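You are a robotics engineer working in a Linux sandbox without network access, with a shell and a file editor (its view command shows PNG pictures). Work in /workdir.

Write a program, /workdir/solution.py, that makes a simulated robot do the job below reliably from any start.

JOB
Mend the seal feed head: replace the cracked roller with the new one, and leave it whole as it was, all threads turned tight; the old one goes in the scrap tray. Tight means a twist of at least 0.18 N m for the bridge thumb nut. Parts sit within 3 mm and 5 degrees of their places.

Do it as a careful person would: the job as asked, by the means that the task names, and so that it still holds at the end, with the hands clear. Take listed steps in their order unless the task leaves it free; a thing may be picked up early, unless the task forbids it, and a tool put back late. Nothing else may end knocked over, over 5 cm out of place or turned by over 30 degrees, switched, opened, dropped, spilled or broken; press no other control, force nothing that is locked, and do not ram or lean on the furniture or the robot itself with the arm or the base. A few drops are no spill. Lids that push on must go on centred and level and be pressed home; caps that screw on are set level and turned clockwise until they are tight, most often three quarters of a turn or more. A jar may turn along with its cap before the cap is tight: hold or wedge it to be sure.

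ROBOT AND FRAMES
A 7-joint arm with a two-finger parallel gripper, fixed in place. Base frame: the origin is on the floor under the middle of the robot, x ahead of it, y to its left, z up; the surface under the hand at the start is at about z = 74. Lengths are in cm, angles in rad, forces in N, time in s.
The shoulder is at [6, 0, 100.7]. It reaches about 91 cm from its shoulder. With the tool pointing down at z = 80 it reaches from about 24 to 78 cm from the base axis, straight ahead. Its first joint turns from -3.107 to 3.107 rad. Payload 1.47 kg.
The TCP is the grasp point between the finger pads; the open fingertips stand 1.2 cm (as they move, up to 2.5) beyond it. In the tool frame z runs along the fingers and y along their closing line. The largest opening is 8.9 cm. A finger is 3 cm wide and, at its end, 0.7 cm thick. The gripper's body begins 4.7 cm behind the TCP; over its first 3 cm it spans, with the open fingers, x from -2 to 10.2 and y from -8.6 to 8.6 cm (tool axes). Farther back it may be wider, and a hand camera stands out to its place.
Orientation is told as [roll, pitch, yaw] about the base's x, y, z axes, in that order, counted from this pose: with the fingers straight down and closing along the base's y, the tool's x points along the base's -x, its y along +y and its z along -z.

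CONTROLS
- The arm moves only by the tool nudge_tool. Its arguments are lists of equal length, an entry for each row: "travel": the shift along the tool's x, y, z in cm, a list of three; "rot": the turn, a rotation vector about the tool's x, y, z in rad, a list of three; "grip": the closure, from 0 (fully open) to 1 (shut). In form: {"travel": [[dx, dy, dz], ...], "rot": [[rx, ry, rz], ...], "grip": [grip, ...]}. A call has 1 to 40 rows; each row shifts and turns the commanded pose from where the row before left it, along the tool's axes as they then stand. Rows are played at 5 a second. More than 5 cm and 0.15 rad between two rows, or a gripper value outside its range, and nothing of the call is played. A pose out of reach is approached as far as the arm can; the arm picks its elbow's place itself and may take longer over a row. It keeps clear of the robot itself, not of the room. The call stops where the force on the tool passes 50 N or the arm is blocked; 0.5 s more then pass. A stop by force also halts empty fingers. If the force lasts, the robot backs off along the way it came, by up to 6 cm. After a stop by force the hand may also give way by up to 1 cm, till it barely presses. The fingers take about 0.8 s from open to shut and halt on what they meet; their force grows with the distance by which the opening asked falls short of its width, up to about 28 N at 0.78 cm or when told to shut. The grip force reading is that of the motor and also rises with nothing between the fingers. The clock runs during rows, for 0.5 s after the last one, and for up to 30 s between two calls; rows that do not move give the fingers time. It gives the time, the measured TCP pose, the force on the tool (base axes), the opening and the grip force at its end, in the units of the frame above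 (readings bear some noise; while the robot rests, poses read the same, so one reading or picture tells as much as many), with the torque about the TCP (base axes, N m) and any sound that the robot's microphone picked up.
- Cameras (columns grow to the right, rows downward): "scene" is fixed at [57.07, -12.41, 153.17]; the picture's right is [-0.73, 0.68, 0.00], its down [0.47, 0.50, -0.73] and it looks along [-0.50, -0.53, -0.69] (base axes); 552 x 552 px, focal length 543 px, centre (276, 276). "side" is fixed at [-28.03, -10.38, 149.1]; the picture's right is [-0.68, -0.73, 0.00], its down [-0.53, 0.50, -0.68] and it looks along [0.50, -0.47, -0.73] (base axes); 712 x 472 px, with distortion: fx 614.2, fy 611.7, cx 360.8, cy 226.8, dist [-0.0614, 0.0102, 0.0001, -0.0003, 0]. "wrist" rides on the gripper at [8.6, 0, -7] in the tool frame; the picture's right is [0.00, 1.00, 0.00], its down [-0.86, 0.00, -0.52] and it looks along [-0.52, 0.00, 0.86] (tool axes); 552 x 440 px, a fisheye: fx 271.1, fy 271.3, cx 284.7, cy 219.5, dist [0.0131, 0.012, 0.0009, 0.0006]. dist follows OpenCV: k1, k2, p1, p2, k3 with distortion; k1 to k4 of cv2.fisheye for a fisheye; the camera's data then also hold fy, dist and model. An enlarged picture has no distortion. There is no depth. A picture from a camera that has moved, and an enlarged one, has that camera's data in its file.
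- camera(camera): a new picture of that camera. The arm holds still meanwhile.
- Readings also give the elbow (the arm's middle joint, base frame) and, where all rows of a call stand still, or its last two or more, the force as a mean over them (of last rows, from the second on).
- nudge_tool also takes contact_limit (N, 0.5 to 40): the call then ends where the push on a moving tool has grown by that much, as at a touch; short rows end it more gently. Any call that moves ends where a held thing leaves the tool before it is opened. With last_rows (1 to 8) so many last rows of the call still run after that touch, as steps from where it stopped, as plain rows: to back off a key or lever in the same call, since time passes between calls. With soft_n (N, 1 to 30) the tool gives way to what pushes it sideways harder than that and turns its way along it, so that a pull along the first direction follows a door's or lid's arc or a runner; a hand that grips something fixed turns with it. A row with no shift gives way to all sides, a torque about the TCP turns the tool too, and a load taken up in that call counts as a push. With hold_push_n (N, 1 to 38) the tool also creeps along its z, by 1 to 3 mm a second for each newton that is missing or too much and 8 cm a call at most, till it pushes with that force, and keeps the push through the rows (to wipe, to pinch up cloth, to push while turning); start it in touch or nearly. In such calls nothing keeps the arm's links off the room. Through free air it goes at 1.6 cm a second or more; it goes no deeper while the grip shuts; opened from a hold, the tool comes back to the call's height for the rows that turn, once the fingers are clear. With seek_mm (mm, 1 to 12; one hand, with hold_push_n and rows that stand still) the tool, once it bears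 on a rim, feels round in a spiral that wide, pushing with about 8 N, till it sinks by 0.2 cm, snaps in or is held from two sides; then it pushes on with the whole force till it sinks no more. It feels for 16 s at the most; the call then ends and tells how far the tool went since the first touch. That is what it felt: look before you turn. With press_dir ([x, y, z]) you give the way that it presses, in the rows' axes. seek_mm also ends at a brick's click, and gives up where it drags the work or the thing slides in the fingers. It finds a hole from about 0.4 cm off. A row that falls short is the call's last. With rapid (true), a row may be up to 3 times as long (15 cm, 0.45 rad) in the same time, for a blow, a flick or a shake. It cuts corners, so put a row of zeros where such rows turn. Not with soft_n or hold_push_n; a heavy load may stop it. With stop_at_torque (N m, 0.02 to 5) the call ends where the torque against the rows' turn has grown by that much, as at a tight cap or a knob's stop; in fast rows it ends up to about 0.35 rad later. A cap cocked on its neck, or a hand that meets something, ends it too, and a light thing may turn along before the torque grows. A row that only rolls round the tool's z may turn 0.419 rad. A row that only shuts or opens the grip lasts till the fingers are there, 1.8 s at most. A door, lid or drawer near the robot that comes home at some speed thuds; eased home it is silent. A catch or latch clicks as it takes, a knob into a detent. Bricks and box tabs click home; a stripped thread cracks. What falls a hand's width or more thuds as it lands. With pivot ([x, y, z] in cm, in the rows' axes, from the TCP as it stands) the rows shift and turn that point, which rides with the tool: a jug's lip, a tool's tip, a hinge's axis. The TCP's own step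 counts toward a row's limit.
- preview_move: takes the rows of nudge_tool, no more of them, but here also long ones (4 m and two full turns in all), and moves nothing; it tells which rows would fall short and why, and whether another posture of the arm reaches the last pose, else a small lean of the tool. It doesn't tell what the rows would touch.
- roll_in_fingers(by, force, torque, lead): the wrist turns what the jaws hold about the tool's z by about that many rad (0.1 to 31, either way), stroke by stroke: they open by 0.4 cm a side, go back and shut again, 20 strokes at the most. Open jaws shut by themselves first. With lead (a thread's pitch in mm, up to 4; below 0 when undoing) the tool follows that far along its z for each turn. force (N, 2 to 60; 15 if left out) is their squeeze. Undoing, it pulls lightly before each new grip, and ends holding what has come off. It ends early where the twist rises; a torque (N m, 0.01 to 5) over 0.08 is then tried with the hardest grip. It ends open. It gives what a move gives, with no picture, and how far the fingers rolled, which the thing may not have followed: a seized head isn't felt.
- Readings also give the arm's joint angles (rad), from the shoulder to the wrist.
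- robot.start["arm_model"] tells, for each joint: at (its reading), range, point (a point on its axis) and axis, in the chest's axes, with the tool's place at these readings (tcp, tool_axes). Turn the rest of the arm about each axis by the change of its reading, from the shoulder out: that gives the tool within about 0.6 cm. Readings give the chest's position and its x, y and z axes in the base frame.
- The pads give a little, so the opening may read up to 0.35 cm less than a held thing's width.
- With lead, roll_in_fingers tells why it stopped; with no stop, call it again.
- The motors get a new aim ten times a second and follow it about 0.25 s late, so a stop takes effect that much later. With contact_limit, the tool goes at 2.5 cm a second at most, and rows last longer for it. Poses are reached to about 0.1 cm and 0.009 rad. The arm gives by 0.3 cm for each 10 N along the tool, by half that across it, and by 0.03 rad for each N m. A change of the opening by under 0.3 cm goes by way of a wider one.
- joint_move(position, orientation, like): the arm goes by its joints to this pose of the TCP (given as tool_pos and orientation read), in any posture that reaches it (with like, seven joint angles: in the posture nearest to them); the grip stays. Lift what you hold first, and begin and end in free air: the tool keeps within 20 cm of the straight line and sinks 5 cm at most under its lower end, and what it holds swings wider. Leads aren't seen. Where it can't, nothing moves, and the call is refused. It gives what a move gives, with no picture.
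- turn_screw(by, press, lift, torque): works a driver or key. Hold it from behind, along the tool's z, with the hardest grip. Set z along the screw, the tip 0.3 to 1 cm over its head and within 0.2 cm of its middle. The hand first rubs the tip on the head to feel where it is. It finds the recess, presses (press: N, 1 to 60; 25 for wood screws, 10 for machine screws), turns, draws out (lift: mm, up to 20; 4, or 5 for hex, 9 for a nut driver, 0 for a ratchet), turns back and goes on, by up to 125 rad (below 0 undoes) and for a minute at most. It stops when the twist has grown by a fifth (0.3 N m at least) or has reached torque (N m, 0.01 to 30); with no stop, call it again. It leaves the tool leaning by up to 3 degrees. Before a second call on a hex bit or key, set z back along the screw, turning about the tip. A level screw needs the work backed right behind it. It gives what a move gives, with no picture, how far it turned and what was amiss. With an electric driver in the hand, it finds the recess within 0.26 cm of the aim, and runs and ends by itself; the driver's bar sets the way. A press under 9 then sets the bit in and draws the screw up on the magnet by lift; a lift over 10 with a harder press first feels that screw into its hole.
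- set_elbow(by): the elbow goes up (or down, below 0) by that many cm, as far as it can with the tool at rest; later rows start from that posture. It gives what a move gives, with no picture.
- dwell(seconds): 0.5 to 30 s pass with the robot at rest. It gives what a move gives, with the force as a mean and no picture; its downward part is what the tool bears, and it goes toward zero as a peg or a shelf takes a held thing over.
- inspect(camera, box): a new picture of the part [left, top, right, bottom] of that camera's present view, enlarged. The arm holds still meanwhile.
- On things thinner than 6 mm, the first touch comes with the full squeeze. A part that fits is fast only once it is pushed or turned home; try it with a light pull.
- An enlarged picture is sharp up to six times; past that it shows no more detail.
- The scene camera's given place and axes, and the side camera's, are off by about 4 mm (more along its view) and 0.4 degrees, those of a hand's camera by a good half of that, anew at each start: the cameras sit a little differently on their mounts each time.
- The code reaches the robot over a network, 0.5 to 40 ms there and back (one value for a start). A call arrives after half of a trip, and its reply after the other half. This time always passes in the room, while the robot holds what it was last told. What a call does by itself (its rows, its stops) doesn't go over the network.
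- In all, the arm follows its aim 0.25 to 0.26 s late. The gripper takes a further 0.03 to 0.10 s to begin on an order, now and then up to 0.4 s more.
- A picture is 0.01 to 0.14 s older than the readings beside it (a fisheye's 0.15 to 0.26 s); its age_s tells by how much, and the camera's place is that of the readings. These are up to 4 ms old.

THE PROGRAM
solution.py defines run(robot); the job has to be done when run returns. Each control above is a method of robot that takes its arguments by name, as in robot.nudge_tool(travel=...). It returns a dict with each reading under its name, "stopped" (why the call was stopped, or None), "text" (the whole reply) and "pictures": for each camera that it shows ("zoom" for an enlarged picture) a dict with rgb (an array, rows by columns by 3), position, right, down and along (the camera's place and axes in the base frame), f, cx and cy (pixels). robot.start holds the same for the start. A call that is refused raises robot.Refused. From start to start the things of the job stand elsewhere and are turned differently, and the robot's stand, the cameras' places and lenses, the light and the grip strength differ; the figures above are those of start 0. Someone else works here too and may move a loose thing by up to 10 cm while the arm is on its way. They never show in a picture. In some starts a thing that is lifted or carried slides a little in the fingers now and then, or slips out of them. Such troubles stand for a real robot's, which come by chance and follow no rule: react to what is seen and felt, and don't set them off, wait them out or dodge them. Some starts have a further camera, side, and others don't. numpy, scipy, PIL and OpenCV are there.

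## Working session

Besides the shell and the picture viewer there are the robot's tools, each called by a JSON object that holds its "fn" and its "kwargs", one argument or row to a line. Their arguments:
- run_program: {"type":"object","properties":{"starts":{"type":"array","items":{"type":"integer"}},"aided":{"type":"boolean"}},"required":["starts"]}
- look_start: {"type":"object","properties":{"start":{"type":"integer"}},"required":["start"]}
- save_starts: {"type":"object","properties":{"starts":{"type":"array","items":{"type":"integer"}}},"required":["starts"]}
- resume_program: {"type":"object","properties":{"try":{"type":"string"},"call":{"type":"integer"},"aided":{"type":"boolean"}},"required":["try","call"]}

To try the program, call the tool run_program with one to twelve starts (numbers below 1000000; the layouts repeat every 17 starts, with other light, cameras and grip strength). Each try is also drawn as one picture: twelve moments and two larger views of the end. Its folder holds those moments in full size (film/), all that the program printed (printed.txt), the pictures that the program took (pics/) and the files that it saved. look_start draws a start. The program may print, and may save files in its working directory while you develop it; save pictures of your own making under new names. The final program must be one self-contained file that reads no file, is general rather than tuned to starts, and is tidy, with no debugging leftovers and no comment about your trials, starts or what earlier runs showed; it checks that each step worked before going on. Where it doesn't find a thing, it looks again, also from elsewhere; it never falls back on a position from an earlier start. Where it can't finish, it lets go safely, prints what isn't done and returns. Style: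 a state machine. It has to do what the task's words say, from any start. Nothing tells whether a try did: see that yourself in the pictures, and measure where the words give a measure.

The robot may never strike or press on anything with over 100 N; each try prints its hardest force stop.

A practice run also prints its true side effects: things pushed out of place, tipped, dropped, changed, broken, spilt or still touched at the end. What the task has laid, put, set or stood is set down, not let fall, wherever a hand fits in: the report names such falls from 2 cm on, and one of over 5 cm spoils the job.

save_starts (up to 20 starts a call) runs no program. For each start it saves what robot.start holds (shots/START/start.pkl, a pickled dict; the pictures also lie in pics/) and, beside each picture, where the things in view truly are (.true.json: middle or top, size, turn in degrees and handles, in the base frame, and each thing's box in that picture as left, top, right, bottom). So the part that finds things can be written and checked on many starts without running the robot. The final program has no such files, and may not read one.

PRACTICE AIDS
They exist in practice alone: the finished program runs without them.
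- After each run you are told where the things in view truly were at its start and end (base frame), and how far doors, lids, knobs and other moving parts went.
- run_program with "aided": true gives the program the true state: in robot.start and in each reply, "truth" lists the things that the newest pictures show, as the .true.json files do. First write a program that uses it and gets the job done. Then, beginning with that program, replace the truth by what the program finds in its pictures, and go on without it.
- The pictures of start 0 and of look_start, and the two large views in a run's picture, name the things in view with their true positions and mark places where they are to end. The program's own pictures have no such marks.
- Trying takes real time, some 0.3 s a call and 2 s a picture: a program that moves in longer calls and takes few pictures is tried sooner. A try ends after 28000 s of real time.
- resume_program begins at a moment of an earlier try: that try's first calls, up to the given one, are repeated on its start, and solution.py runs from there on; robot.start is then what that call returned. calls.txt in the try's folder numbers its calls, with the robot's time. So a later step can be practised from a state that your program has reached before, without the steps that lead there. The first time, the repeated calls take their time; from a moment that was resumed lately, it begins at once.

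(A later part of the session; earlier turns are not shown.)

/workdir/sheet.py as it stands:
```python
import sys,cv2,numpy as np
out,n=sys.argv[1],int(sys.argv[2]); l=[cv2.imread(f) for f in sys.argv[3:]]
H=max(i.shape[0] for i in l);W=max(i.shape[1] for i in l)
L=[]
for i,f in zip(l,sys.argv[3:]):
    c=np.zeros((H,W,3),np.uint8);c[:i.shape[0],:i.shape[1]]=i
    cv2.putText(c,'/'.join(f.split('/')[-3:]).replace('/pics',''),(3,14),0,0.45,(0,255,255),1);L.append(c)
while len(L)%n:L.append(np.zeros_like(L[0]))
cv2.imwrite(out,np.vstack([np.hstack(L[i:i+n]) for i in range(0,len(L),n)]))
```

```bash
cd /workdir; cat $(ls -d runs/* | tail -1)/printed.txt
```

```text
go 3.0 [55.05, 13.91, 84.91] [0.002, 0.004, 1.574] [0.0, -0.4, 1.2] 8.9 0.2 None
['stopped', 'text', 'time_s', 'tool_pos', 'orientation', 'force', 'ft_torque', 'opening', 'grip_force', 'joint angles', 'elbow', "joints allow a turn about the tool's z of", 'chest position', 'chest axes', 'truth', 'pictures']
hold 3.8 [54.9, 13.98, 84.99] [0.0, 0.001, 1.572] [0.1, -0.3, -0.4] 8.9 0.0 None
hold 4.5 [54.9, 13.98, 85.0] [0.0, 0.001, 1.572] [0.6, 0.4, 0.7] 8.9 0.0 None
hold 5.2 [54.9, 13.98, 85.0] [0.0, 0.001, 1.572] [0.3, 0.1, -0.7] 8.9 0.1 None
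dwell 6.7 [54.9, 13.98, 85.0] [0.0, 0.001, 1.572] [0.8, -0.4, 0.3] 8.9 0.0 None
go 7.5 [55.05, 13.98, 84.95] [0.0, 0.001, 1.572] [0.1, -0.3, -0.2] 8.9 0.1 None
go 8.2 [54.98, 14.06, 85.05] [0.0, 0.001, 1.572] [0.2, 0.1, 0.0] 8.9 0.1 None
go 8.9 [55.04, 13.98, 84.95] [0.0, 0.002, 1.564] [0.0, -0.4, -1.5] 8.9 0.0 None
dx 0.05 9.7 [54.99, 13.9, 84.99] [0.0, 0.002, 1.564] [-0.6, 0.2, 0.4] 8.9 0.1 None
dx 0.05 10.4 [55.07, 13.82, 84.98] [0.0, 0.002, 1.564] [-0.4, 0.1, 0.5] 8.9 0.0 None
dx 0.05 11.1 [55.07, 13.84, 84.98] [0.0, 0.002, 1.564] [0.7, -0.2, 0.1] 8.9 0.1 None
dx 0.02 11.9 [55.07, 13.84, 84.98] [0.0, 0.002, 1.564] [0.0, 0.4, 0.0] 8.9 0.1 None
dx 0.02 12.6 [55.07, 13.84, 84.98] [0.0, 0.002, 1.564] [-0.2, 0.6, -0.1] 8.9 0.0 None
dx -0.02 13.3 [55.07, 13.84, 84.98] [0.0, 0.002, 1.564] [-0.5, 0.2, 0.4] 8.9 0.0 None
dx -0.02 14.1 [55.07, 13.84, 84.98] [0.0, 0.002, 1.564] [0.4, 0.1, -0.3] 8.9 0.1 None
dx -0.05 14.8 [55.07, 13.84, 84.98] [0.0, 0.002, 1.564] [-0.6, 0.9, -0.7] 8.9 0.0 None
g0.00 16.5 [54.95, 13.99, 77.34] [0.0, -0.007, 1.574] [0.5, -0.1, -0.4] 8.9 0.0 None
  touch 19.4 [54.95, 14.08, 75.25] [0.0, -0.007, 1.574] [-0.1, 0.3, -0.8] 8.9 0.1 stopped in row 12: the force on the tool changed by as much as was asked; the commanded pose now lies on the row's line, as far along as the tool got
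time_s: 19.4
tool_pos: [54.95, 14.08, 75.25]
orientation: [0.0, -0.007, 1.574]
force: [-0.1, 0.3, -0.8]
ft_torque: [-0.01, -0.04, -0.01]
opening: 8.9
grip_force: 0.1
joint angles: [-0.251, 0.553, 0.538, 2.07, -0.457, 0.635, 2.161]
elbow: [25.51, -2.36, 123.32]
joints allow a turn about the tool's z of: [1.92, -5.585]
chest position: [-0.02, -0.01, 100.7]
chest axes: [[1.0, 0.0, 0.0], [0.0, 1.0, 0.0], [0.0, 0.0, 1.0]]
stopped in row 12: the force on the tool changed by as much as was asked; the commanded pose now lies on the row's line, as far along as the tool got
  dwell 20.4 [54.96, 14.07, 75.25] [0.0, -0.007, 1.574] [-0.2, 1.0, 0.4] 8.9 0.1 None
g0.15 22.3 [55.0, 14.03, 77.18] [0.0, 0.005, 1.565] [0.5, -0.7, 0.5] 7.62 0.0 None
  touch 24.8 [55.05, 14.01, 75.7] [0.0, 0.003, 1.564] [1.1, -0.3, 0.2] 7.62 0.2 stopped in row 10: the force on the tool changed by as much as was asked; the commanded pose now lies on the row's line, as far along as the tool got
  dwell 25.8 [54.99, 13.98, 75.72] [0.0, 0.005, 1.566] [-0.5, 0.2, -0.1] 7.62 0.0 None
g0.30 27.4 [55.07, 14.01, 77.19] [0.0, -0.005, 1.571] [0.1, -0.7, 0.4] 6.17 0.0 None
  touch 29.7 [54.99, 14.01, 76.07] [0.0, -0.005, 1.571] [-0.9, 0.1, 0.9] 6.17 0.1 stopped in row 8: the force on the tool changed by as much as was asked; the commanded pose now lies on the row's line, as far along as the tool got
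  dwell 30.7 [55.0, 14.01, 76.07] [0.0, -0.005, 1.571] [-0.2, 0.2, 1.2] 6.17 0.0 None
g0.40 32.4 [54.96, 13.98, 77.14] [0.004, 0.002, 1.571] [-0.3, 1.1, 0.1] 5.27 0.0 None
  touch 34.4 [55.0, 14.01, 76.24] [0.004, 0.0, 1.571] [-0.5, -0.6, 1.6] 5.27 0.1 stopped in row 7: the force on the tool changed by as much as was asked; the commanded pose now lies on the row's line, as far along as the tool got
  dwell 35.4 [55.01, 14.01, 76.24] [0.004, 0.002, 1.571] [-0.9, -0.3, 0.4] 5.27 0.1 None
g0.50 37.1 [54.94, 13.91, 77.25] [-0.009, 0.002, 1.571] [-0.4, -0.7, -0.6] 4.39 0.0 None
  touch 38.9 [54.99, 14.02, 76.4] [-0.009, 0.002, 1.571] [0.3, 0.5, 0.2] 4.39 0.0 stopped in row 6: the force on the tool changed by as much as was asked; the commanded pose now lies on the row's line, as far along as the tool got
  dwell 39.9 [54.92, 14.11, 76.41] [-0.009, 0.002, 1.571] [-0.1, 0.7, 1.4] 4.39 0.0 None
g0.60 41.5 [55.04, 13.95, 77.19] [0.003, 0.002, 1.571] [-0.2, -0.1, 0.9] 3.59 0.0 None
  touch 43.4 [55.05, 13.87, 76.47] [0.003, 0.0, 1.571] [0.4, 0.5, -0.7] 3.59 0.2 stopped in row 6: the force on the tool changed by as much as was asked; the commanded pose now lies on the row's line, as far along as the tool got
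  dwell 44.4 [55.03, 13.87, 76.47] [0.003, 0.002, 1.571] [-0.1, -0.5, -0.3] 3.59 0.0 None
g0.70 46.0 [54.98, 14.03, 77.18] [-0.002, -0.005, 1.571] [-1.2, 0.4, 0.3] 2.66 0.1 None
  touch 47.8 [55.0, 14.01, 76.52] [-0.002, -0.005, 1.571] [-0.3, -0.4, 0.3] 2.66 0.2 stopped in row 6: the force on the tool changed by as much as was asked; the commanded pose now lies on the row's line, as far along as the tool got
  dwell 48.8 [54.99, 14.01, 76.52] [-0.002, -0.005, 1.571] [-0.4, -0.1, -0.1] 2.66 0.1 None
g0.80 50.5 [55.03, 14.06, 77.19] [0.005, 0.002, 1.562] [0.3, 0.3, 0.0] 1.78 0.1 None
  touch 52.1 [55.02, 14.07, 76.54] [0.005, 0.002, 1.562] [-0.1, 0.6, 0.9] 1.78 0.0 stopped in row 5: the force on the tool changed by as much as was asked; the commanded pose now lies on the row's line, as far along as the tool got
  dwell 53.1 [55.02, 14.07, 76.54] [0.005, 0.002, 1.562] [0.1, -0.4, 0.6] 1.78 0.1 None
g0.90 54.8 [54.93, 13.98, 77.16] [-0.002, -0.005, 1.571] [1.1, 0.0, -0.2] 0.78 0.0 None
  touch 56.4 [55.05, 13.97, 76.51] [-0.002, -0.005, 1.571] [-0.8, 0.9, 0.2] 0.78 0.3 stopped in row 6: the force on the tool changed by as much as was asked; the commanded pose now lies on the row's line, as far along as the tool got
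  dwell 57.5 [55.05, 13.96, 76.51] [-0.002, -0.005, 1.571] [0.9, 0.3, 0.4] 0.78 0.1 None
g1.00 59.1 [54.9, 14.04, 77.11] [-0.002, 0.007, 1.571] [-0.3, 0.8, 0.6] 0.0 22.9 None
  touch 60.9 [55.01, 14.09, 76.44] [-0.002, 0.007, 1.571] [-0.4, 0.2, 0.0] 0.0 22.2 stopped in row 6: the force on the tool changed by as much as was asked; the commanded pose now lies on the row's line, as far along as the tool got
  dwell 62.0 [55.02, 14.1, 76.44] [-0.002, 0.007, 1.571] [-0.4, 0.2, 1.2] 0.0 22.5 None
go 67.2 [64.93, 7.78, 87.04] [-0.002, 0.0, 1.571] [0.0, -0.5, -0.3] 4.38 0.1 None
go 68.7 [65.01, 7.74, 86.91] [-0.002, 0.002, 1.571] [0.0, -0.6, 0.0] 4.38 0.0 None
go 69.5 [65.0, 7.97, 85.35] [0.0, 0.0, 1.564] [-0.1, 0.2, 0.3] 4.38 0.0 None
time_s: 136.2
tool_pos: [65.03, 7.85, 85.46]
orientation: [-0.005, -0.007, 0.344]
force: [-1.0, 0.0, -0.3]
mean force: [-0.02, -0.2, -0.01]
ft_torque: [0.02, 0.01, 0.0]
opening: 3.82
grip_force: 0.1
joint angles: [-0.517, 0.703, 0.834, 1.627, -0.583, 1.066, -3.0]
elbow: [26.83, -7.02, 121.08]
chest position: [-0.02, -0.01, 100.7]
chest axes: [[1.0, 0.0, 0.0], [0.0, 1.0, 0.0], [0.0, 0.0, 1.0]]
fingers rolled: -17.628
strokes: 6
```

```bash
cd /workdir; P=runs/003_start4/pics; ls $P; python3 sheet.py /tmp/s.png 2 $(ls $P/*.png | tail -4)
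```

```text
000_scene.json
000_scene.png
000_side.json
000_side.png
000_wrist.json
000_wrist.png
075_wrist.json
075_wrist.png
076_zoom.json
076_zoom.png
079_wrist.json
079_wrist.png
080_zoom.json
080_zoom.png
```

View /tmp/s.png

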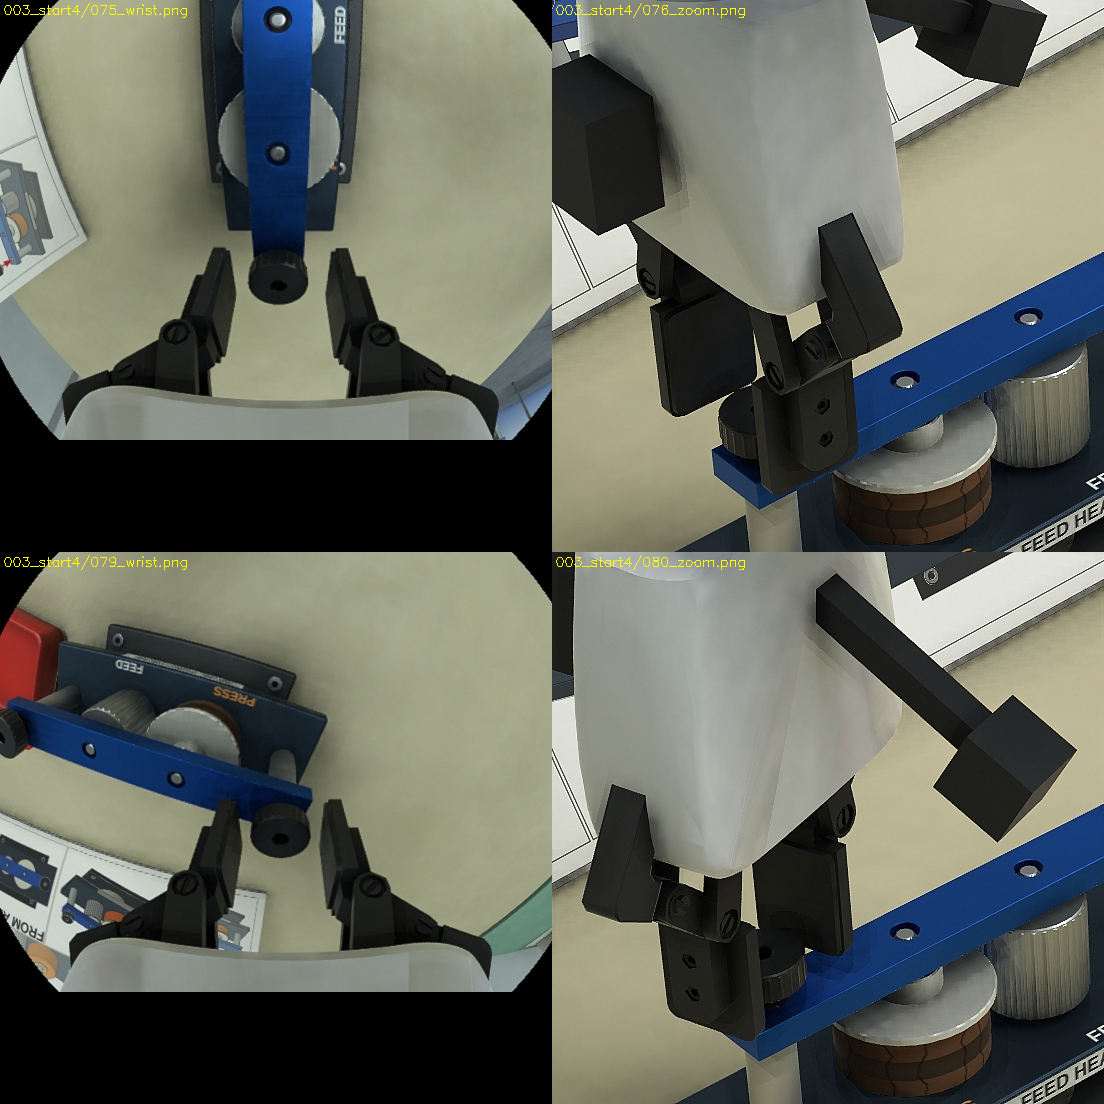

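```bash
cd /workdir; cat > base.py <<'E'
import numpy as np, cv2, math
from scipy.spatial.transform import Rotation as Rot
R0=np.diag([-1.,1,-1])
def rmat(o): return Rot.from_euler('xyz',o).as_matrix()@R0
def yawR(y): return rmat([0,0,y])
def show(t,r): print(t,r['time_s'],r['tool_pos'],r['orientation'],r['force'],r['ft_torque'],r['opening'],r['grip_force'],(r['stopped'] or '')[:150], r.get('sound',''))
class Arm:
    def __init__(s,robot):
        s.r=robot; s.take(robot.start,True); s.grip=1-robot.start['opening']/8.89 if robot.start['opening']<8.8 else 0.
        if robot.start['grip_force']>5: s.grip=1.
    def take(s,rep,sync=False):
        s.last=rep; s.p=np.array(rep['tool_pos'],float); s.R=rmat(rep['orientation'])
        if sync or rep['stopped']: s.cp=s.p.copy(); s.cR=s.R.copy()
        return rep
    def rows(s,p,R,step=4.5,rstep=0.14,n=None):
        p=np.array(p,float); rv=Rot.from_matrix(s.cR.T@R).as_rotvec()
        n=n or max(1,math.ceil(np.linalg.norm(p-s.cp)/step),math.ceil(np.linalg.norm(rv)/rstep))
        tr=[];ro=[];Rc=s.cR.copy()
        for i in range(n):
            tr.append(list(map(float,Rc.T@(p-s.cp)/n))); ro.append(list(map(float,rv/n))); Rc=Rc@Rot.from_rotvec(rv/n).as_matrix()
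        return tr,ro
    def go(s,p,R=None,grip=None,step=4.5,n=None,rest=1,**k):
        if R is None: R=s.cR
        if grip is not None: s.grip=grip
        tr,ro=s.rows(p,R,step,n=n)
        tr+=[[0,0,0]]*rest; ro+=[[0,0,0]]*rest
        s.cp=np.array(p,float); s.cR=R
        for i in range(0,len(tr),40):
            rep=s.take(s.r.nudge_tool(travel=tr[i:i+40],rot=ro[i:i+40],grip=[s.grip]*len(tr[i:i+40]),**k))
            if rep['stopped']: break
        return rep
    def hold(s,grip=None,n=1,**k):
        if grip is not None: s.grip=grip
        return s.take(s.r.nudge_tool(travel=[[0,0,0]]*n,rot=[[0,0,0]]*n,grip=[s.grip]*n,**k),sync=bool(k))
    def zoom(s,cam,P,half):
        c=s.r.camera(camera=cam)['pictures'][cam] if cam=='wrist' or cam not in s.r.start['pictures'] else s.r.start['pictures'][cam]
        u=project(c,P)[0]; H,W=c['rgb'].shape[:2]
        x=int(np.clip(u[0],half,W-half));y=int(np.clip(u[1],half,H-half))
        return s.r.inspect(camera=cam,box=[x-half,y-half,x+half,y+half])['pictures']['zoom']
def project(c,P):
    d=np.atleast_2d(P)-c['position']; x=d@c['right'];y=d@c['down'];z=d@c['along']
    a=x/z;b=y/z; fy=c.get('fy',c['f'])
    if c.get('model')=='fisheye':
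        r=np.hypot(x,y)+1e-9; t=np.arctan2(r,z); k=c['dist']; td=t*(1+k[0]*t**2+k[1]*t**4+k[2]*t**6+k[3]*t**8); a=x/r*td;b=y/r*td
    elif c.get('model')=='radial':
        k=c['dist'];r2=a*a+b*b;g=1+k[0]*r2+k[1]*r2**2+k[4]*r2**3
        a,b=a*g+2*k[2]*a*b+k[3]*(r2+2*a*a),b*g+k[2]*(r2+2*b*b)+2*k[3]*a*b
    return np.stack([c['cx']+c['f']*a,c['cy']+fy*b],-1)
E
cat base.py > solution.py; cat >> solution.py <<'E'
def run(robot):
    a=Arm(robot)
    R=yawR(math.pi/2)
    def sc(P): robot.inspect(camera='scene',box=P)
    def put(x,y,zt,g,R=R):
        show('over',a.go([x,y,zt+8],R)); show('near',a.go([x,y,zt+0.8]))
        show('touch',a.go([x,y,zt-0.6],step=0.15,contact_limit=3,rest=0))
        show('open',a.hold(g)); show('up',a.go([x,y,90]))
    for y,spot in ((7.8,(54,8)),(-7.8,(54,-8))):
        show('go',a.go([65,y,90],R,grip=0.5))
        show('go',a.go([65,y,85.15],R))
        for i in range(4):
            r=a.take(robot.roll_in_fingers(by=-31,force=30,lead=-1.0),True); print(r['text'])
            if r['grip_force']>5: break
        a.grip=1
        a.zoom('scene',[65,y,84],40)
        show('lift',a.go(a.cp+[0,0,3],step=1))
        a.zoom('scene',[65,y,84],40)
        a.zoom('wrist',a.p-[0,0,2],80)
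        a.go([65,y,90],R)
        put(*spot,76.8,0.5)
        print(robot.camera(camera='scene')['truth'])
    show('go',a.go([65,0,90],R,grip=0.5))
    a.zoom('wrist',[65,0,82],130)
    show('go',a.go([65,0,84.0],R))
    show('grip',a.hold(1))
    for i in range(6): show('lift',a.go(a.cp+[0,0,0.4]))
    show('lift',a.go([65,0,90]))
    a.zoom('scene',[65,0,84],80)
    a.zoom('wrist',a.p-[0,0,2],130)
    put(48,0,76.7,0.5)
    print(robot.camera(camera='scene')['truth'])
    show('go',a.go([65,2.5,90],R,grip=0.55))
    a.zoom('wrist',[65,2.5,81],100)
    show('go',a.go([65,2.5,82.95],R))
    show('grip',a.hold(1))
    for i in range(6): show('lift',a.go(a.cp+[0,0,0.4]))
    show('lift',a.go([65,2.5,90]))
    a.zoom('scene',[65,2.5,84],60)
    a.zoom('wrist',a.p-[0,0,2],100)
    put(55,16,77.0,0.5)
    print(robot.camera(camera='scene')['truth'])
    show('go',a.go([65,2.5,90],R,grip=0.2))
    a.zoom('wrist',[65,2.5,81],100)
    show('go',a.go([65,2.5,80.3],R))
    show('grip',a.hold(1))
    for i in range(6): show('lift',a.go(a.cp+[0,0,0.8]))
    show('lift',a.go([65,2.5,90]))
    a.zoom('scene',[65,2.5,84],60)
    a.zoom('wrist',a.p-[0,0,2],100)
    put(65.1,-19.3,77.2,0.2,yawR(math.radians(77+90)))
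    print(robot.camera(camera='scene')['truth'])
E
```

```text
(no output)
```

{"fn": "run_program", "kwargs": {
  "starts": [4],
  "aided": true
}}

```text
start 4: the program ran to its end; ended at 253 s after 95 calls; force stops 0; side effects: none; picture: runs/004_start4/film.png
truly, at the start (base frame, cm): new roller middle [66.6, -32.3, 75.2], turned -12.0 degrees; knurled feed roller middle [65.0, -2.5, 79.3], turned -90.0 degrees; guide flange middle [65.0, 2.5, 80.5], turned -90.0 degrees; axle bridge middle [65.0, 0.0, 81.8], turned -90.0 degrees; bridge thumb nut middle [65.0, 7.8, 83.1], turned -90.0 degrees; bridge thumb nut middle [65.0, -7.8, 83.1], turned -90.0 degrees; cracked roller middle [65.0, 2.5, 78.7], turned -90.0 degrees; scrap top [65.1, -19.3, 74.4], turned 77.0 degrees; scrap tray middle [65.1, -19.3, 75.5], turned 77.0 degrees
truly, at the end (base frame, cm): new roller middle [66.6, -32.3, 75.2], turned -12.0 degrees; knurled feed roller middle [65.0, -2.5, 79.3], turned -90.0 degrees; guide flange middle [65.0, 2.5, 80.5], turned -90.0 degrees; axle bridge middle [65.0, 0.0, 81.8], turned -90.0 degrees; bridge thumb nut middle [58.1, 16.3, 74.8], turned 40.0 degrees; bridge thumb nut middle [65.0, -7.8, 83.1], turned -90.0 degrees; cracked roller middle [65.0, 2.5, 78.7], turned -90.0 degrees; scrap top [65.1, -19.3, 74.4], turned 77.0 degrees; scrap tray middle [65.1, -19.3, 75.5], turned 77.0 degrees
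 [48.68, -0.02, 88.3] [0.007, 0.009, 0.866] [-0.1, -0.5, -1.0] [-0.03, 0.0, 0.02] 0.01 22.8  
lift 240.2 [48.74, 0.06, 89.02] [0.007, 0.009, 0.864] [0.2, 0.3, 0.0] [-0.02, -0.04, 0.01] 0.01 22.7  
lift 241.1 [48.73, 0.06, 89.85] [0.007, 0.009, 0.866] [0.0, 0.0, 0.4] [0.02, 0.0, -0.02] 0.01 23.0  
lift 242.0 [48.82, -0.02, 90.7] [0.007, 0.009, 0.864] [0.4, -0.4, -0.3] [-0.03, 0.0, -0.01] 0.01 22.3  
lift 243.0 [48.83, 0.03, 91.39] [0.007, 0.009, 0.866] [0.8, 0.7, 0.7] [0.02, -0.03, 0.0] 0.01 22.7  
lift 243.9 [48.82, 0.04, 92.26] [0.007, 0.009, 0.864] [0.2, -0.4, -0.1] [-0.02, 0.0, 0.0] 0.01 22.7  
lift 244.8 [48.77, 0.1, 92.99] [0.007, 0.009, 0.866] [-0.1, -0.1, 0.1] [-0.01, 0.02, -0.01] 0.01 22.7  
lift 246.0 [48.77, 0.22, 97.69] [0.007, 0.009, 0.866] [0.0, -0.3, 0.9] [-0.01, -0.01, -0.02] 0.01 22.7  
over 246.8 [47.81, -0.89, 97.45] [0.014, 0.0, 0.946] [-0.1, -0.4, 0.2] [0.0, -0.04, -0.02] 0.01 22.8  
near 247.6 [47.81, -0.85, 97.08] [0.011, 0.009, 0.946] [0.8, -0.1, -0.7] [0.02, 0.0, -0.04] 0.01 22.7  
touch 250.1 [47.57, -0.83, 95.82] [0.019, 0.008, 0.938] [0.5, -0.2, 0.1] [-0.03, -0.02, -0.01] 0.01 22.3  
open 251.4 [47.62, -0.9, 95.85] [0.019, 0.016, 0.935] [0.0, -0.4, 0.3] [0.01, -0.05, -0.01] 7.06 0.0  
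up 252.8 [48.03, -0.75, 109.38] [0.019, 0.016, 0.935] [0.6, 0.1, 0.1] [-0.01, 0.01, -0.01] 7.06 0.1  
[{'name': 'new roller', 'centre': [66.6, -32.3, 75.2], 'size': [5.0, 5.0, 2.4], 'yaw': -12.0, 'tilt': 0, 'foot_top_z': [74.0, 76.4]}, {'name': 'knurled feed roller', 'centre': [65.0, -2.5, 79.3], 'size': [3.6, 3.4, 3.6], 'yaw': -90.0, 'tilt': 0, 'foot_top_z': [77.5, 81.1]}, {'name': 'guide flange', 'centre': [65.0, 2.5, 80.5], 'size': [5.6, 5.3, 1.2], 'yaw': -90.0, 'tilt': 0, 'foot_top_z': [79.9, 81.1]}, {'name': 'axle bridge', 'centre': [65.0, 0.0, 81.8], 'size': [18.0, 2.4, 1.0], 'yaw': -90.0, 'tilt': 0, 'foot_top_z': [81.3, 82.3]}, {'name': 'bridge thumb nut', 'centre': [58.1, 16.3, 74.8], 'size': [2.6, 2.5, 1.6], 'yaw': 40.0, 'tilt': 0, 'foot_top_z': [74.0, 75.6]}, {'name': 'bridge thumb nut', 'centre': [65.0, -7.8, 83.1], 'size': [2.6, 2.5, 1.6], 'yaw': -90.0, 'tilt': 0, 'foot_top_z': [82.3, 83.9]}, {'name': 'cracked roller', 'centre': [65.0, 2.5, 78.7], 'size': [5.0, 5.0, 2.4], 'yaw': -90.0, 'tilt': 0, 'foot_top_z': [77.5, 79.9]}, {'name': 'scrap', 'top': [65.1, -19.3, 74.4], 'size': [13.4, 10.4], 'yaw': 77.0}, {'name': 'scrap tray', 'centre': [65.1, -19.3, 75.5], 'size': [14.0, 11.0, 3.0], 'yaw': 77.0, 'tilt': 0, 'foot_top_z': [74.0, 77.0]}]
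```

```bash
cd /workdir; grep -v -e '^chest' -e '^elbow' -e '^\[{' $(ls -d runs/* | tail -1)/printed.txt | cut -c1-260
```

```text
go 3.2 [64.98, 7.77, 89.96] [0.002, -0.002, 1.571] [-0.2, -0.1, 1.2] [-0.03, -0.04, -0.01] 4.45 0.0  
go 4.3 [64.99, 7.7, 85.11] [0.002, -0.002, 1.569] [-1.2, -0.3, 0.1] [-0.01, -0.01, -0.01] 4.45 0.1  
time_s: 70.9
tool_pos: [64.99, 7.81, 85.38]
orientation: [0.0, -0.012, 0.341]
force: [0.4, 0.7, -0.6]
mean force: [-0.04, 0.07, -0.06]
ft_torque: [0.03, 0.01, 0.0]
opening: 3.77
grip_force: 0.0
joint angles: [-0.541, 0.716, 0.862, 1.635, -0.604, 1.065, -2.986]
fingers rolled: -17.628
strokes: 6
time_s: 146.3
tool_pos: [65.01, 7.82, 85.57]
orientation: [0.009, 0.004, 0.166]
force: [-0.4, 0.3, 0.4]
mean force: [0.07, 0.03, -0.15]
ft_torque: [0.01, -0.03, 0.0]
opening: 3.77
grip_force: 0.1
joint angles: [-0.4, 0.639, 0.667, 1.623, -0.433, 1.037, -2.911]
fingers rolled: -15.533
strokes: 6
time_s: 177.2
tool_pos: [64.96, 7.84, 86.21]
orientation: [-0.002, 0.003, 0.162]
force: [0.0, -0.3, -0.7]
ft_torque: [0.02, 0.0, -0.06]
opening: 2.49
grip_force: 27.9
joint angles: [-0.375, 0.62, 0.639, 1.62, -0.414, 1.045, -2.916]
fingers rolled: -6.283
strokes: 3
stopped: it has come off its thread and is still held
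lift 178.6 [65.05, 7.88, 89.27] [0.0, 0.003, 0.162] [-0.1, -0.1, -0.1] [0.01, -0.01, 0.02] 2.49 27.9  
over 183.1 [57.92, 16.46, 84.17] [0.003, 0.002, 0.707] [0.7, -0.2, 0.0] [0.03, 0.02, -0.01] 2.49 28.1  
near 184.2 [58.06, 16.43, 77.15] [0.003, 0.002, 0.707] [0.3, -0.2, 0.5] [0.0, 0.0, 0.01] 2.49 28.3  
touch 185.9 [58.07, 16.27, 76.75] [0.003, 0.004, 0.707] [0.9, -0.1, 0.9] [-0.01, -0.01, -0.02] 2.45 27.2 stopped in row 5: the force on the tool changed by as much as was asked; the commanded pose now lies on the row's line, as far along as the tool got 
open 186.8 [58.07, 16.27, 76.75] [0.003, 0.004, 0.707] [-0.7, -0.9, 0.0] [-0.03, 0.02, -0.03] 4.46 0.1  
up 188.3 [54.03, 8.03, 89.89] [0.003, 0.002, 0.707] [1.0, -0.2, -0.3] [-0.01, 0.0, 0.01] 4.46 0.1  
go 189.3 [55.88, 5.43, 89.93] [0.003, 0.002, 0.855] [0.1, 0.3, 1.0] [0.0, 0.0, 0.01] 4.46 0.1  
go 190.2 [55.77, 5.24, 86.02] [0.002, 0.004, 0.853] [0.1, 0.0, 0.9] [-0.01, 0.0, -0.01] 4.46 0.0  
time_s: 192.6
tool_pos: [55.76, 5.25, 86.03]
orientation: [0.002, 0.004, 0.853]
force: [-0.6, -0.2, -0.3]
mean force: [0.02, -0.14, -0.09]
ft_torque: [-0.03, 0.0, 0.02]
opening: 0.0
grip_force: 21.1
joint angles: [-1.011, 1.665, 1.885, 1.953, -1.539, 1.899, -3.063]
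fingers rolled: 0.0
strokes: 0
stopped: the jaws are shut, and hold nothing
lift 193.9 [55.72, 5.3, 89.09] [0.002, 0.004, 0.853] [-0.5, 0.3, -1.0] [0.02, -0.03, 0.02] 0.0 21.4  
over 196.1 [47.3, 12.26, 83.89] [0.0, 0.004, 0.853] [0.4, -0.2, 0.1] [0.04, -0.02, 0.01] 0.0 21.1  
near 197.2 [47.22, 12.43, 76.67] [0.002, 0.004, 0.853] [-0.1, 0.3, 0.0] [-0.01, 0.01, -0.02] 0.0 21.2  
touch 198.6 [47.33, 12.35, 76.44] [0.002, 0.004, 0.853] [0.1, -0.9, 0.1] [0.0, -0.01, -0.02] 0.0 21.3 stopped in row 4: the force on the tool changed by as much as was asked; the commanded pose now lies on the row's line, as far along as the tool got 
open 199.7 [47.23, 12.31, 76.44] [0.001, 0.002, 0.855] [-0.1, -0.9, -0.3] [0.03, 0.0, -0.03] 4.4 0.1  
up 201.2 [50.64, 1.93, 83.26] [0.004, 0.002, 0.854] [0.9, -0.3, 0.5] [0.0, -0.03, -0.01] 4.4 0.0  
go 202.0 [50.63, 1.95, 83.24] [0.002, 0.003, 0.854] [-0.3, 0.6, 0.8] [-0.02, 0.0, 0.02] 4.4 0.1  
go 202.8 [50.57, 1.66, 82.14] [0.011, 0.012, 0.845] [0.9, 0.2, 0.2] [-0.02, 0.0, 0.01] 4.4 0.0  
grip 203.9 [50.57, 1.65, 82.13] [0.01, 0.004, 0.845] [-0.1, 0.0, -0.4] [-0.02, -0.01, -0.01] 0.0 23.4  
lift 204.8 [50.64, 1.74, 82.53] [0.01, 0.004, 0.845] [0.4, 0.4, 0.3] [-0.02, -0.03, -0.04] 0.0 22.1  
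lift 205.8 [50.55, 1.79, 82.88] [0.01, 0.004, 0.845] [-0.7, 0.2, -0.4] [-0.03, -0.02, 0.0] 0.0 22.4  
lift 206.7 [50.55, 1.79, 83.33] [0.01, 0.004, 0.845] [0.3, 0.1, 0.6] [0.01, 0.02, 0.0] 0.0 22.6  
lift 207.7 [50.54, 1.79, 83.77] [0.01, 0.004, 0.845] [1.3, 0.8, 0.8] [-0.01, 0.03, 0.06] 0.0 22.5  
lift 208.6 [50.54, 1.82, 84.15] [0.01, 0.004, 0.845] [0.6, -0.1, -0.5] [0.01, 0.06, 0.0] 0.0 22.4  
lift 209.5 [50.54, 1.81, 84.62] [0.01, 0.004, 0.845] [0.1, 0.9, 0.1] [-0.01, -0.01, 0.02] 0.0 22.6  
lift 210.5 [50.45, 1.87, 88.22] [0.007, 0.009, 0.843] [-0.2, -0.4, 0.0] [0.01, 0.01, 0.02] 0.0 22.1  
over 212.1 [37.62, 13.11, 82.8] [0.007, 0.009, 0.843] [-0.8, 0.2, 0.2] [0.02, 0.01, 0.01] 0.0 22.8  
near 213.2 [37.69, 13.22, 76.44] [0.005, 0.002, 0.843] [-4.4, -3.8, 19.5] [0.0, -0.01, -0.04] 0.0 23.0  
touch 214.3 [37.68, 13.24, 76.45] [0.005, 0.0, 0.845] [-0.6, -0.4, 0.5] [0.04, -0.02, -0.04] 0.0 22.8 stopped in row 3: the force on the tool changed by as much as was asked; the commanded pose now lies on the row's line, as far along as the tool got 
open 215.6 [37.74, 13.17, 76.42] [0.005, 0.009, 0.847] [0.5, -0.3, -0.3] [0.02, -0.01, 0.0] 4.47 0.1  
up 217.4 [48.2, -0.38, 90.02] [0.007, 0.007, 0.846] [-0.5, -0.3, -0.2] [-0.02, -0.01, -0.01] 4.47 0.1  
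go 218.2 [48.74, -0.23, 89.97] [0.007, 0.007, 0.864] [0.5, -0.4, -0.1] [0.01, 0.0, -0.02] 3.93 0.1  
go 219.1 [48.74, -0.21, 89.45] [0.007, 0.009, 0.864] [0.1, -0.4, 0.5] [-0.01, -0.01, -0.01] 3.93 0.1  
grip 220.2 [48.74, -0.21, 89.45] [0.007, 0.009, 0.864] [-0.1, 0.0, -0.4] [0.01, -0.01, -0.02] 0.01 23.1  
lift 221.1 [48.68, -0.12, 89.76] [0.007, 0.009, 0.864] [-0.3, -0.1, -0.5] [0.01, 0.01, 0.04] 0.01 22.7  
lift 222.1 [48.74, -0.08, 90.18] [0.007, 0.009, 0.864] [0.1, -0.5, -0.2] [-0.01, 0.03, 0.02] 0.01 23.2  
lift 223.0 [48.78, -0.04, 90.59] [0.007, 0.009, 0.864] [-1.1, 0.6, 0.3] [0.02, -0.02, -0.02] 0.01 23.3  
lift 223.9 [48.75, -0.04, 91.02] [0.007, 0.009, 0.864] [-0.5, 0.2, -0.5] [-0.02, -0.02, 0.0] 0.01 22.9  
lift 224.9 [48.8, -0.01, 91.46] [0.007, 0.009, 0.864] [0.2, 0.0, 0.0] [0.03, -0.01, 0.0] 0.01 22.5  
lift 225.8 [48.79, -0.01, 91.79] [0.007, 0.009, 0.864] [-1.3, 0.1, -0.3] [0.04, 0.0, -0.02] 0.01 22.3  
lift 226.9 [48.82, 0.04, 96.55] [0.007, 0.009, 0.864] [-0.1, 0.4, -0.2] [0.0, -0.01, 0.01] 0.01 23.3  
over 228.6 [49.77, 17.02, 91.38] [0.005, 0.01, 0.864] [0.4, -0.4, 0.7] [0.04, -0.01, 0.02] 0.01 22.3  
near 229.7 [49.72, 16.93, 84.38] [0.007, 0.009, 0.864] [0.1, -0.1, -0.5] [0.01, 0.03, 0.03] 0.01 23.1  
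touch 232.3 [49.81, 16.85, 82.78] [0.007, 0.009, 0.864] [-0.1, -0.4, -0.2] [0.0, 0.02, -0.01] 0.01 22.9  
open 233.4 [49.81, 16.85, 82.78] [0.007, 0.009, 0.864] [0.1, -0.4, 0.6] [-0.01, -0.01, 0.0] 4.39 0.0  
up 234.9 [49.78, 16.78, 96.62] [0.007, 0.009, 0.864] [-0.8, 0.3, 0.3] [0.02, 0.0, 0.01] 4.39 0.0  
go 236.7 [48.76, -0.11, 96.42] [0.007, 0.009, 0.864] [-0.1, 0.6, -0.2] [-0.01, -0.02, -0.01] 7.07 0.0  
go 237.9 [48.67, -0.01, 88.3] [0.009, 0.007, 0.866] [0.4, 0.3, -1.0] [0.01, 0.01, 0.0] 7.07 0.0  
grip 239.2 [48.68, -0.02, 88.3] [0.007, 0.009, 0.866] [-0.1, -0.5, -1.0] [-0.03, 0.0, 0.02] 0.01 22.8  
lift 240.2 [48.74, 0.06, 89.02] [0.007, 0.009, 0.864] [0.2, 0.3, 0.0] [-0.02, -0.04, 0.01] 0.01 22.7  
lift 241.1 [48.73, 0.06, 89.85] [0.007, 0.009, 0.866] [0.0, 0.0, 0.4] [0.02, 0.0, -0.02] 0.01 23.0  
lift 242.0 [48.82, -0.02, 90.7] [0.007, 0.009, 0.864] [0.4, -0.4, -0.3] [-0.03, 0.0, -0.01] 0.01 22.3  
lift 243.0 [48.83, 0.03, 91.39] [0.007, 0.009, 0.866] [0.8, 0.7, 0.7] [0.02, -0.03, 0.0] 0.01 22.7  
lift 243.9 [48.82, 0.04, 92.26] [0.007, 0.009, 0.864] [0.2, -0.4, -0.1] [-0.02, 0.0, 0.0] 0.01 22.7  
lift 244.8 [48.77, 0.1, 92.99] [0.007, 0.009, 0.866] [-0.1, -0.1, 0.1] [-0.01, 0.02, -0.01] 0.01 22.7  
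lift 246.0 [48.77, 0.22, 97.69] [0.007, 0.009, 0.866] [0.0, -0.3, 0.9] [-0.01, -0.01, -0.02] 0.01 22.7  
over 246.8 [47.81, -0.89, 97.45] [0.014, 0.0, 0.946] [-0.1, -0.4, 0.2] [0.0, -0.04, -0.02] 0.01 22.8  
near 247.6 [47.81, -0.85, 97.08] [0.011, 0.009, 0.946] [0.8, -0.1, -0.7] [0.02, 0.0, -0.04] 0.01 22.7  
touch 250.1 [47.57, -0.83, 95.82] [0.019, 0.008, 0.938] [0.5, -0.2, 0.1] [-0.03, -0.02, -0.01] 0.01 22.3  
open 251.4 [47.62, -0.9, 95.85] [0.019, 0.016, 0.935] [0.0, -0.4, 0.3] [0.01, -0.05, -0.01] 7.06 0.0  
up 252.8 [48.03, -0.75, 109.38] [0.019, 0.016, 0.935] [0.6, 0.1, 0.1] [-0.01, 0.01, -0.01] 7.06 0.1  
```

```bash
cd /workdir; python3 - <<'E'
import pickle,numpy as np
for i in range(17):
    s=pickle.load(open(f'shots/{i}/start.pkl','rb')); m=s['arm_model']; P=np.array(m['point'])
    print(i,s['chest position'],np.round(np.linalg.norm(P[3]-P[1]),2),np.round(np.linalg.norm(P[5]-P[3]),2),s['joint angles'],s['opening'])
E
python3 - <<'E'
import re
s=open('/workdir/base.py').read()
s=s.replace("""    def rows(s,p,R,step=4.5,rstep=0.14,n=None):
        p=np.array(p,float); rv=Rot.from_matrix(s.cR.T@R).as_rotvec()
        n=n or max(1,math.ceil(np.linalg.norm(p-s.cp)/step),math.ceil(np.linalg.norm(rv)/rstep))
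        tr=[];ro=[];Rc=s.cR.copy()
        for i in range(n):
            tr.append(list(map(float,Rc.T@(p-s.cp)/n))); ro.append(list(map(float,rv/n))); Rc=Rc@Rot.from_rotvec(rv/n).as_matrix()
        return tr,ro
""","""    def rows(s,p,R,step=4.5,rstep=0.14,n=None):
        p=np.array(p,float)
        e0=Rot.from_matrix(s.cR@R0).as_euler('xyz'); e1=Rot.from_matrix(R@R0).as_euler('xyz')
        d=e1-e0; d[2]=wrap(d[2])
        q7=s.last['joint angles'][6]+wrap(az(p)-az(s.cp))-d[2]
        if abs(q7)>3.2 and abs(d[2])>0.05: d[2]+=2*math.pi*np.sign(q7)
        n=n or max(1,math.ceil(np.linalg.norm(p-s.cp)/step),math.ceil(np.linalg.norm(d)/rstep))
        tr=[];ro=[];Rc=s.cR.copy()
        for i in range(n):
            Rn=rmat(e0+d*(i+1)/n)
            tr.append(list(map(float,Rc.T@(p-s.cp)/n))); ro.append(list(map(float,Rot.from_matrix(Rc.T@Rn).as_rotvec()))); Rc=Rn
        return tr,ro
""").replace("class Arm:","def wrap(a): return (a+math.pi)%(2*math.pi)-math.pi\ndef az(p): return math.atan2(p[1],p[0]-6)\nclass Arm:")
s=s.replace("""            if rep['stopped']: break
""","""            if rep['stopped']: break
        if not rep['stopped'] and np.linalg.norm(s.p-s.cp)>1: raise RuntimeError('off '+rep['text'])
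""")
s=s.replace("def show(t,r): print(t,r['time_s'],r['tool_pos'],r['orientation'],r['force'],r['ft_torque'],r['opening'],r['grip_force'],(r['stopped'] or '')[:150], r.get('sound',''))",
"""def show(t,r): print(t,r['time_s'],r['tool_pos'],r['orientation'],r['force'],r['ft_torque'],r['opening'],r['grip_force'],(r['stopped'] or '')[:int(40 if 'changed by' in (r['stopped'] or '') else 300)],{k:v for k,v in r.items() if k not in KNOWN} or '')
KNOWN=['stopped', 'text', 'time_s', 'tool_pos', 'orientation', 'force', 'ft_torque', 'opening', 'grip_force', 'joint angles', 'elbow', "joints allow a turn about the tool's z of", 'chest position', 'chest axes', 'truth', 'pictures','mean force']
def tru(robot,*names): print([(t['name'],t['centre'],t['yaw'],t['tilt']) for t in robot.camera(camera='scene')['truth'] if any(n in t['name'] for n in names) and 'centre' in t])""")
open('/workdir/base.py','w').write(s)
E
cat base.py > solution.py; cat >> solution.py <<'E'
def run(robot):
    a=Arm(robot)
    R=yawR(math.pi/2)
    def put(x,y,zt,g,R=R):
        a.go([x,y,90],R); a.go([x,y,zt+0.8])
        show('touch',a.go([x,y,zt-0.6],step=0.15,contact_limit=3,rest=0))
        a.hold(g); a.go([x,y,90])
    for y,spot in ((7.8,(54,8)),(-7.8,(54,-8))):
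        a.go([65,y,90],R,grip=0.5)
        show('go',a.go([65,y,85.15],R))
        for i in range(4):
            r=a.take(robot.roll_in_fingers(by=-31,force=30,lead=-1.0),True); show('roll',r); print(r['joint angles'])
            if r['grip_force']>5: break
        a.grip=1
        a.go(a.cp+[0,0,3],step=1)
        a.zoom('scene',[65,y,84],40)
        a.zoom('wrist',a.p-[0,0,2],80)
        a.go([65,y,90],R)
        put(*spot,76.8,0.5)
        tru(robot,'nut')
    a.go([65,0,90],R,grip=0.5)
    a.zoom('wrist',[65,0,82],130)
    show('go',a.go([65,0,84.0],R))
    show('grip',a.hold(1))
    for i in range(3): show('lift',a.go(a.cp+[0,0,0.8],step=0.2))
    a.go([65,0,90])
    a.zoom('scene',[65,0,84],80)
    a.zoom('wrist',a.p-[0,0,2],130)
    put(48,0,76.7,0.5)
    tru(robot,'axle')
    a.go([65,2.5,90],R,grip=0.55)
    a.zoom('wrist',[65,2.5,81],100)
    show('go',a.go([65,2.5,82.95],R))
    show('grip',a.hold(1))
    for i in range(2): show('lift',a.go(a.cp+[0,0,1.5],step=0.3))
    a.go([65,2.5,90])
    a.zoom('scene',[65,2.5,84],60)
    a.zoom('wrist',a.p-[0,0,2],100)
    put(55,16,77.0,0.5)
    tru(robot,'flange')
    a.go([65,2.5,90],R,grip=0.2)
    a.zoom('wrist',[65,2.5,81],100)
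    show('go',a.go([65,2.5,80.3],R))
    show('grip',a.hold(1))
    for i in range(3): show('lift',a.go(a.cp+[0,0,1.8],step=0.4))
    a.go([65,2.5,90])
    a.zoom('scene',[65,2.5,84],60)
    a.zoom('wrist',a.p-[0,0,2],100)
    put(65.1,-19.3,77.2,0.2,yawR(math.radians(77+90)))
    tru(robot,'roller')
    a.go([66.6,-32.3,88],yawR(math.pi),grip=0.1)
    a.zoom('wrist',[66.6,-32.3,75],80)
    a.go([66.6,-32.3,76.8]); show('grip',a.hold(1))
    a.go([66.6,-32.3,90]); a.go([65,2.5,90],R); show('over',a.go([65,2.5,86],R))
    a.zoom('wrist',a.p-[0,0,2],100)
E
```

```text
0 [-0.0, -0.01, 100.71] 29.76 35.12 [-1.374, 0.12, -0.017, 1.67, 0.002, 1.351, 1.752] 8.89
1 [-0.01, -0.01, 100.7] 29.76 35.11 [-0.534, 0.016, -0.065, 1.852, 0.002, 1.274, 2.543] 8.89
2 [-0.0, -0.01, 100.69] 29.77 35.11 [0.955, -0.529, 0.033, 2.199, 0.017, 1.471, -2.159] 8.89
3 [0.01, 0.0, 100.7] 29.77 35.11 [1.381, -0.56, -0.967, 1.974, -0.454, 1.515, -2.623] 8.88
4 [-0.02, -0.01, 100.7] 29.77 35.11 [-0.744, -0.279, 0.414, 2.061, 0.113, 1.339, 2.772] 8.9
5 [-0.01, -0.02, 100.72] 29.77 35.11 [-0.581, -0.021, 0.0, 1.859, 0.0, 1.304, 2.56] 8.9
6 [-0.01, 0.0, 100.7] 29.77 35.12 [-2.032, -0.218, 0.003, 2.019, 0.0, 1.342, 1.114] 8.88
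7 [-0.01, 0.01, 100.71] 29.77 35.11 [-0.88, -0.499, 0.0, 2.094, 0.0, 1.546, 2.262] 8.91
8 [0.0, -0.0, 100.7] 29.77 35.12 [-0.7, -0.283, 0.44, 2.107, 0.124, 1.295, 2.833] 8.88
9 [-0.01, 0.01, 100.7] 29.77 35.11 [-0.764, -0.243, 0.192, 1.873, 0.045, 1.508, 2.56] 8.88
10 [-0.0, 0.01, 100.71] 29.77 35.12 [0.827, -0.185, 0.005, 1.815, 0.002, 1.511, -2.309] 8.88
11 [0.0, -0.02, 100.69] 29.77 35.12 [-0.539, -0.072, 0.014, 1.696, 0.002, 1.518, 2.615] 8.88
12 [-0.01, -0.01, 100.71] 29.77 35.12 [1.536, -0.641, -0.991, 2.014, -0.524, 1.522, -2.464] 8.89
13 [0.01, 0.01, 100.67] 29.77 35.12 [-0.567, -0.155, 0.155, 2.049, 0.024, 1.246, 2.719] 8.87
14 [-0.0, 0.01, 100.69] 29.76 35.12 [-0.778, -0.265, 0.4, 2.145, 0.108, 1.244, 2.714] 8.86
15 [-0.02, -0.01, 100.7] 29.76 35.12 [-2.042, -0.82, 1.091, 1.677, 0.738, 1.836, 2.253] 8.88
16 [0.01, -0.01, 100.69] 29.77 35.12 [1.525, -0.49, -0.958, 2.079, -0.403, 1.377, -2.433] 8.87
```

{"fn": "run_program", "kwargs": {
  "starts": [4],
  "aided": true
}}

```text
start 4: the program ran to its end; ended at 446 s after 95 calls; force stops 0; side effects: fh roller is still touched; picture: runs/005_start4/film.png
truly, at the start (base frame, cm): new roller middle [66.6, -32.3, 75.2], turned -12.0 degrees; knurled feed roller middle [65.0, -2.5, 79.3], turned -90.0 degrees; guide flange middle [65.0, 2.5, 80.5], turned -90.0 degrees; axle bridge middle [65.0, 0.0, 81.8], turned -90.0 degrees; bridge thumb nut middle [65.0, 7.8, 83.1], turned -90.0 degrees; bridge thumb nut middle [65.0, -7.8, 83.1], turned -90.0 degrees; cracked roller middle [65.0, 2.5, 78.7], turned -90.0 degrees; scrap top [65.1, -19.3, 74.4], turned 77.0 degrees; scrap tray middle [65.1, -19.3, 75.5], turned 77.0 degrees
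truly, at the end (base frame, cm): new roller middle [65.0, 2.9, 83.4], turned -101.0 degrees; knurled feed roller middle [65.0, -2.5, 79.3], turned -90.0 degrees; guide flange middle [55.0, 15.9, 74.6], turned -90.0 degrees; axle bridge middle [47.8, -0.1, 74.5], turned -90.0 degrees; bridge thumb nut middle [54.0, 8.1, 74.8], turned 90.0 degrees; bridge thumb nut middle [53.9, -7.9, 74.8], turned 90.0 degrees; cracked roller middle [65.0, -21.0, 75.6], turned -13.0 degrees; scrap top [65.2, -20.9, 74.4], turned 77.0 degrees; scrap tray middle [65.2, -20.9, 75.5], turned 77.0 degrees; leaflet middle [95.7, -7.4, 87.3], turned -84.0 degrees
2] 2.4 28.8  
lift 390.0 [64.9, -0.03, 85.65] [-0.002, 0.004, 1.571] [2.3, 1.3, -1.0] [0.04, -0.04, -0.01] 2.4 27.7  
lift 391.5 [64.93, -0.03, 86.34] [0.0, 0.004, 1.571] [0.2, 0.1, -1.4] [-0.01, -0.01, -0.01] 2.4 27.7  
touch 397.5 [47.84, -0.08, 76.82] [0.002, 0.004, 1.571] [-1.6, 0.5, 1.2] [0.2, 0.03, 0.02] 2.4 27.8 stopped in row 8: the force on the tool  {'stopped in row 8': "the force on the tool changed by as much as was asked; the commanded pose now lies on the row's line, as far along as the tool got"}
[('axle bridge', [47.8, -0.1, 74.5], -90.0, 0)]
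go 402.9 [64.82, 2.65, 83.05] [-0.001, -0.003, 1.573] [-0.5, 0.1, -0.2] [0.0, 0.0, 0.03] 4.03 0.0  
grip 404.0 [64.91, 2.65, 83.2] [-0.005, -0.003, 1.573] [3.2, 0.0, 0.1] [0.03, -0.05, -0.01] 2.07 28.0  
lift 405.7 [65.0, 2.55, 84.45] [-0.002, -0.007, 1.573] [0.7, 2.5, -0.8] [0.09, -0.03, -0.01] 2.07 27.4  
lift 407.5 [65.12, 2.43, 85.96] [-0.002, -0.003, 1.573] [0.1, -0.7, 0.7] [-0.01, -0.04, -0.04] 2.07 28.3  
touch 413.3 [55.05, 15.99, 77.28] [-0.002, -0.003, 1.573] [0.3, -0.3, 0.4] [-0.01, 0.03, 0.04] 2.07 27.8 stopped in row 6: the force on the tool  {'stopped in row 6': "the force on the tool changed by as much as was asked; the commanded pose now lies on the row's line, as far along as the tool got"}
[('guide flange', [55.0, 15.9, 74.6], -90.0, 0)]
go 418.9 [65.0, 2.28, 80.28] [0.0, 0.0, 1.571] [0.1, -0.4, 0.5] [0.0, -0.01, -0.03] 7.08 0.1  
grip 420.6 [65.0, 2.29, 80.32] [-0.002, 0.0, 1.571] [-0.4, -0.4, -0.8] [0.01, 0.01, 0.0] 5.01 27.6  
lift 422.3 [64.96, 2.34, 82.17] [-0.003, 0.002, 1.571] [1.3, -2.6, -0.8] [-0.04, 0.0, -0.01] 5.01 27.5  
lift 424.1 [64.99, 2.37, 83.93] [-0.002, 0.002, 1.571] [1.3, -4.0, -2.2] [-0.08, -0.03, 0.0] 5.01 27.6  
lift 425.8 [64.98, 2.58, 85.75] [-0.002, 0.0, 1.571] [0.4, 0.2, -1.8] [0.02, 0.01, 0.0] 5.01 27.8  
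touch 433.6 [65.11, -19.33, 77.24] [0.002, 0.002, 2.911] [0.8, 0.3, -0.2] [0.02, -0.04, -0.01] 5.01 27.5 stopped in row 9: the force on the tool  {'stopped in row 9': "the force on the tool changed by as much as was asked; the commanded pose now lies on the row's line, as far along as the tool got"}
[('new roller', [66.6, -32.3, 75.2], -12.0, 0), ('knurled feed roller', [65.0, -2.5, 79.3], -90.0, 0), ('cracked roller', [64.9, -19.3, 75.6], -13.0, 0)]
grip 440.6 [66.9, -32.0, 78.41] [-0.021, 0.021, -3.138] [-0.2, 4.3, 19.2] [0.85, 0.02, -0.03] 4.9 28.0  
over 446.1 [64.96, 2.53, 86.37] [-0.003, -0.004, 1.578] [-1.0, -0.6, 5.4] [0.0, 0.07, 0.02] 4.9 27.9
```

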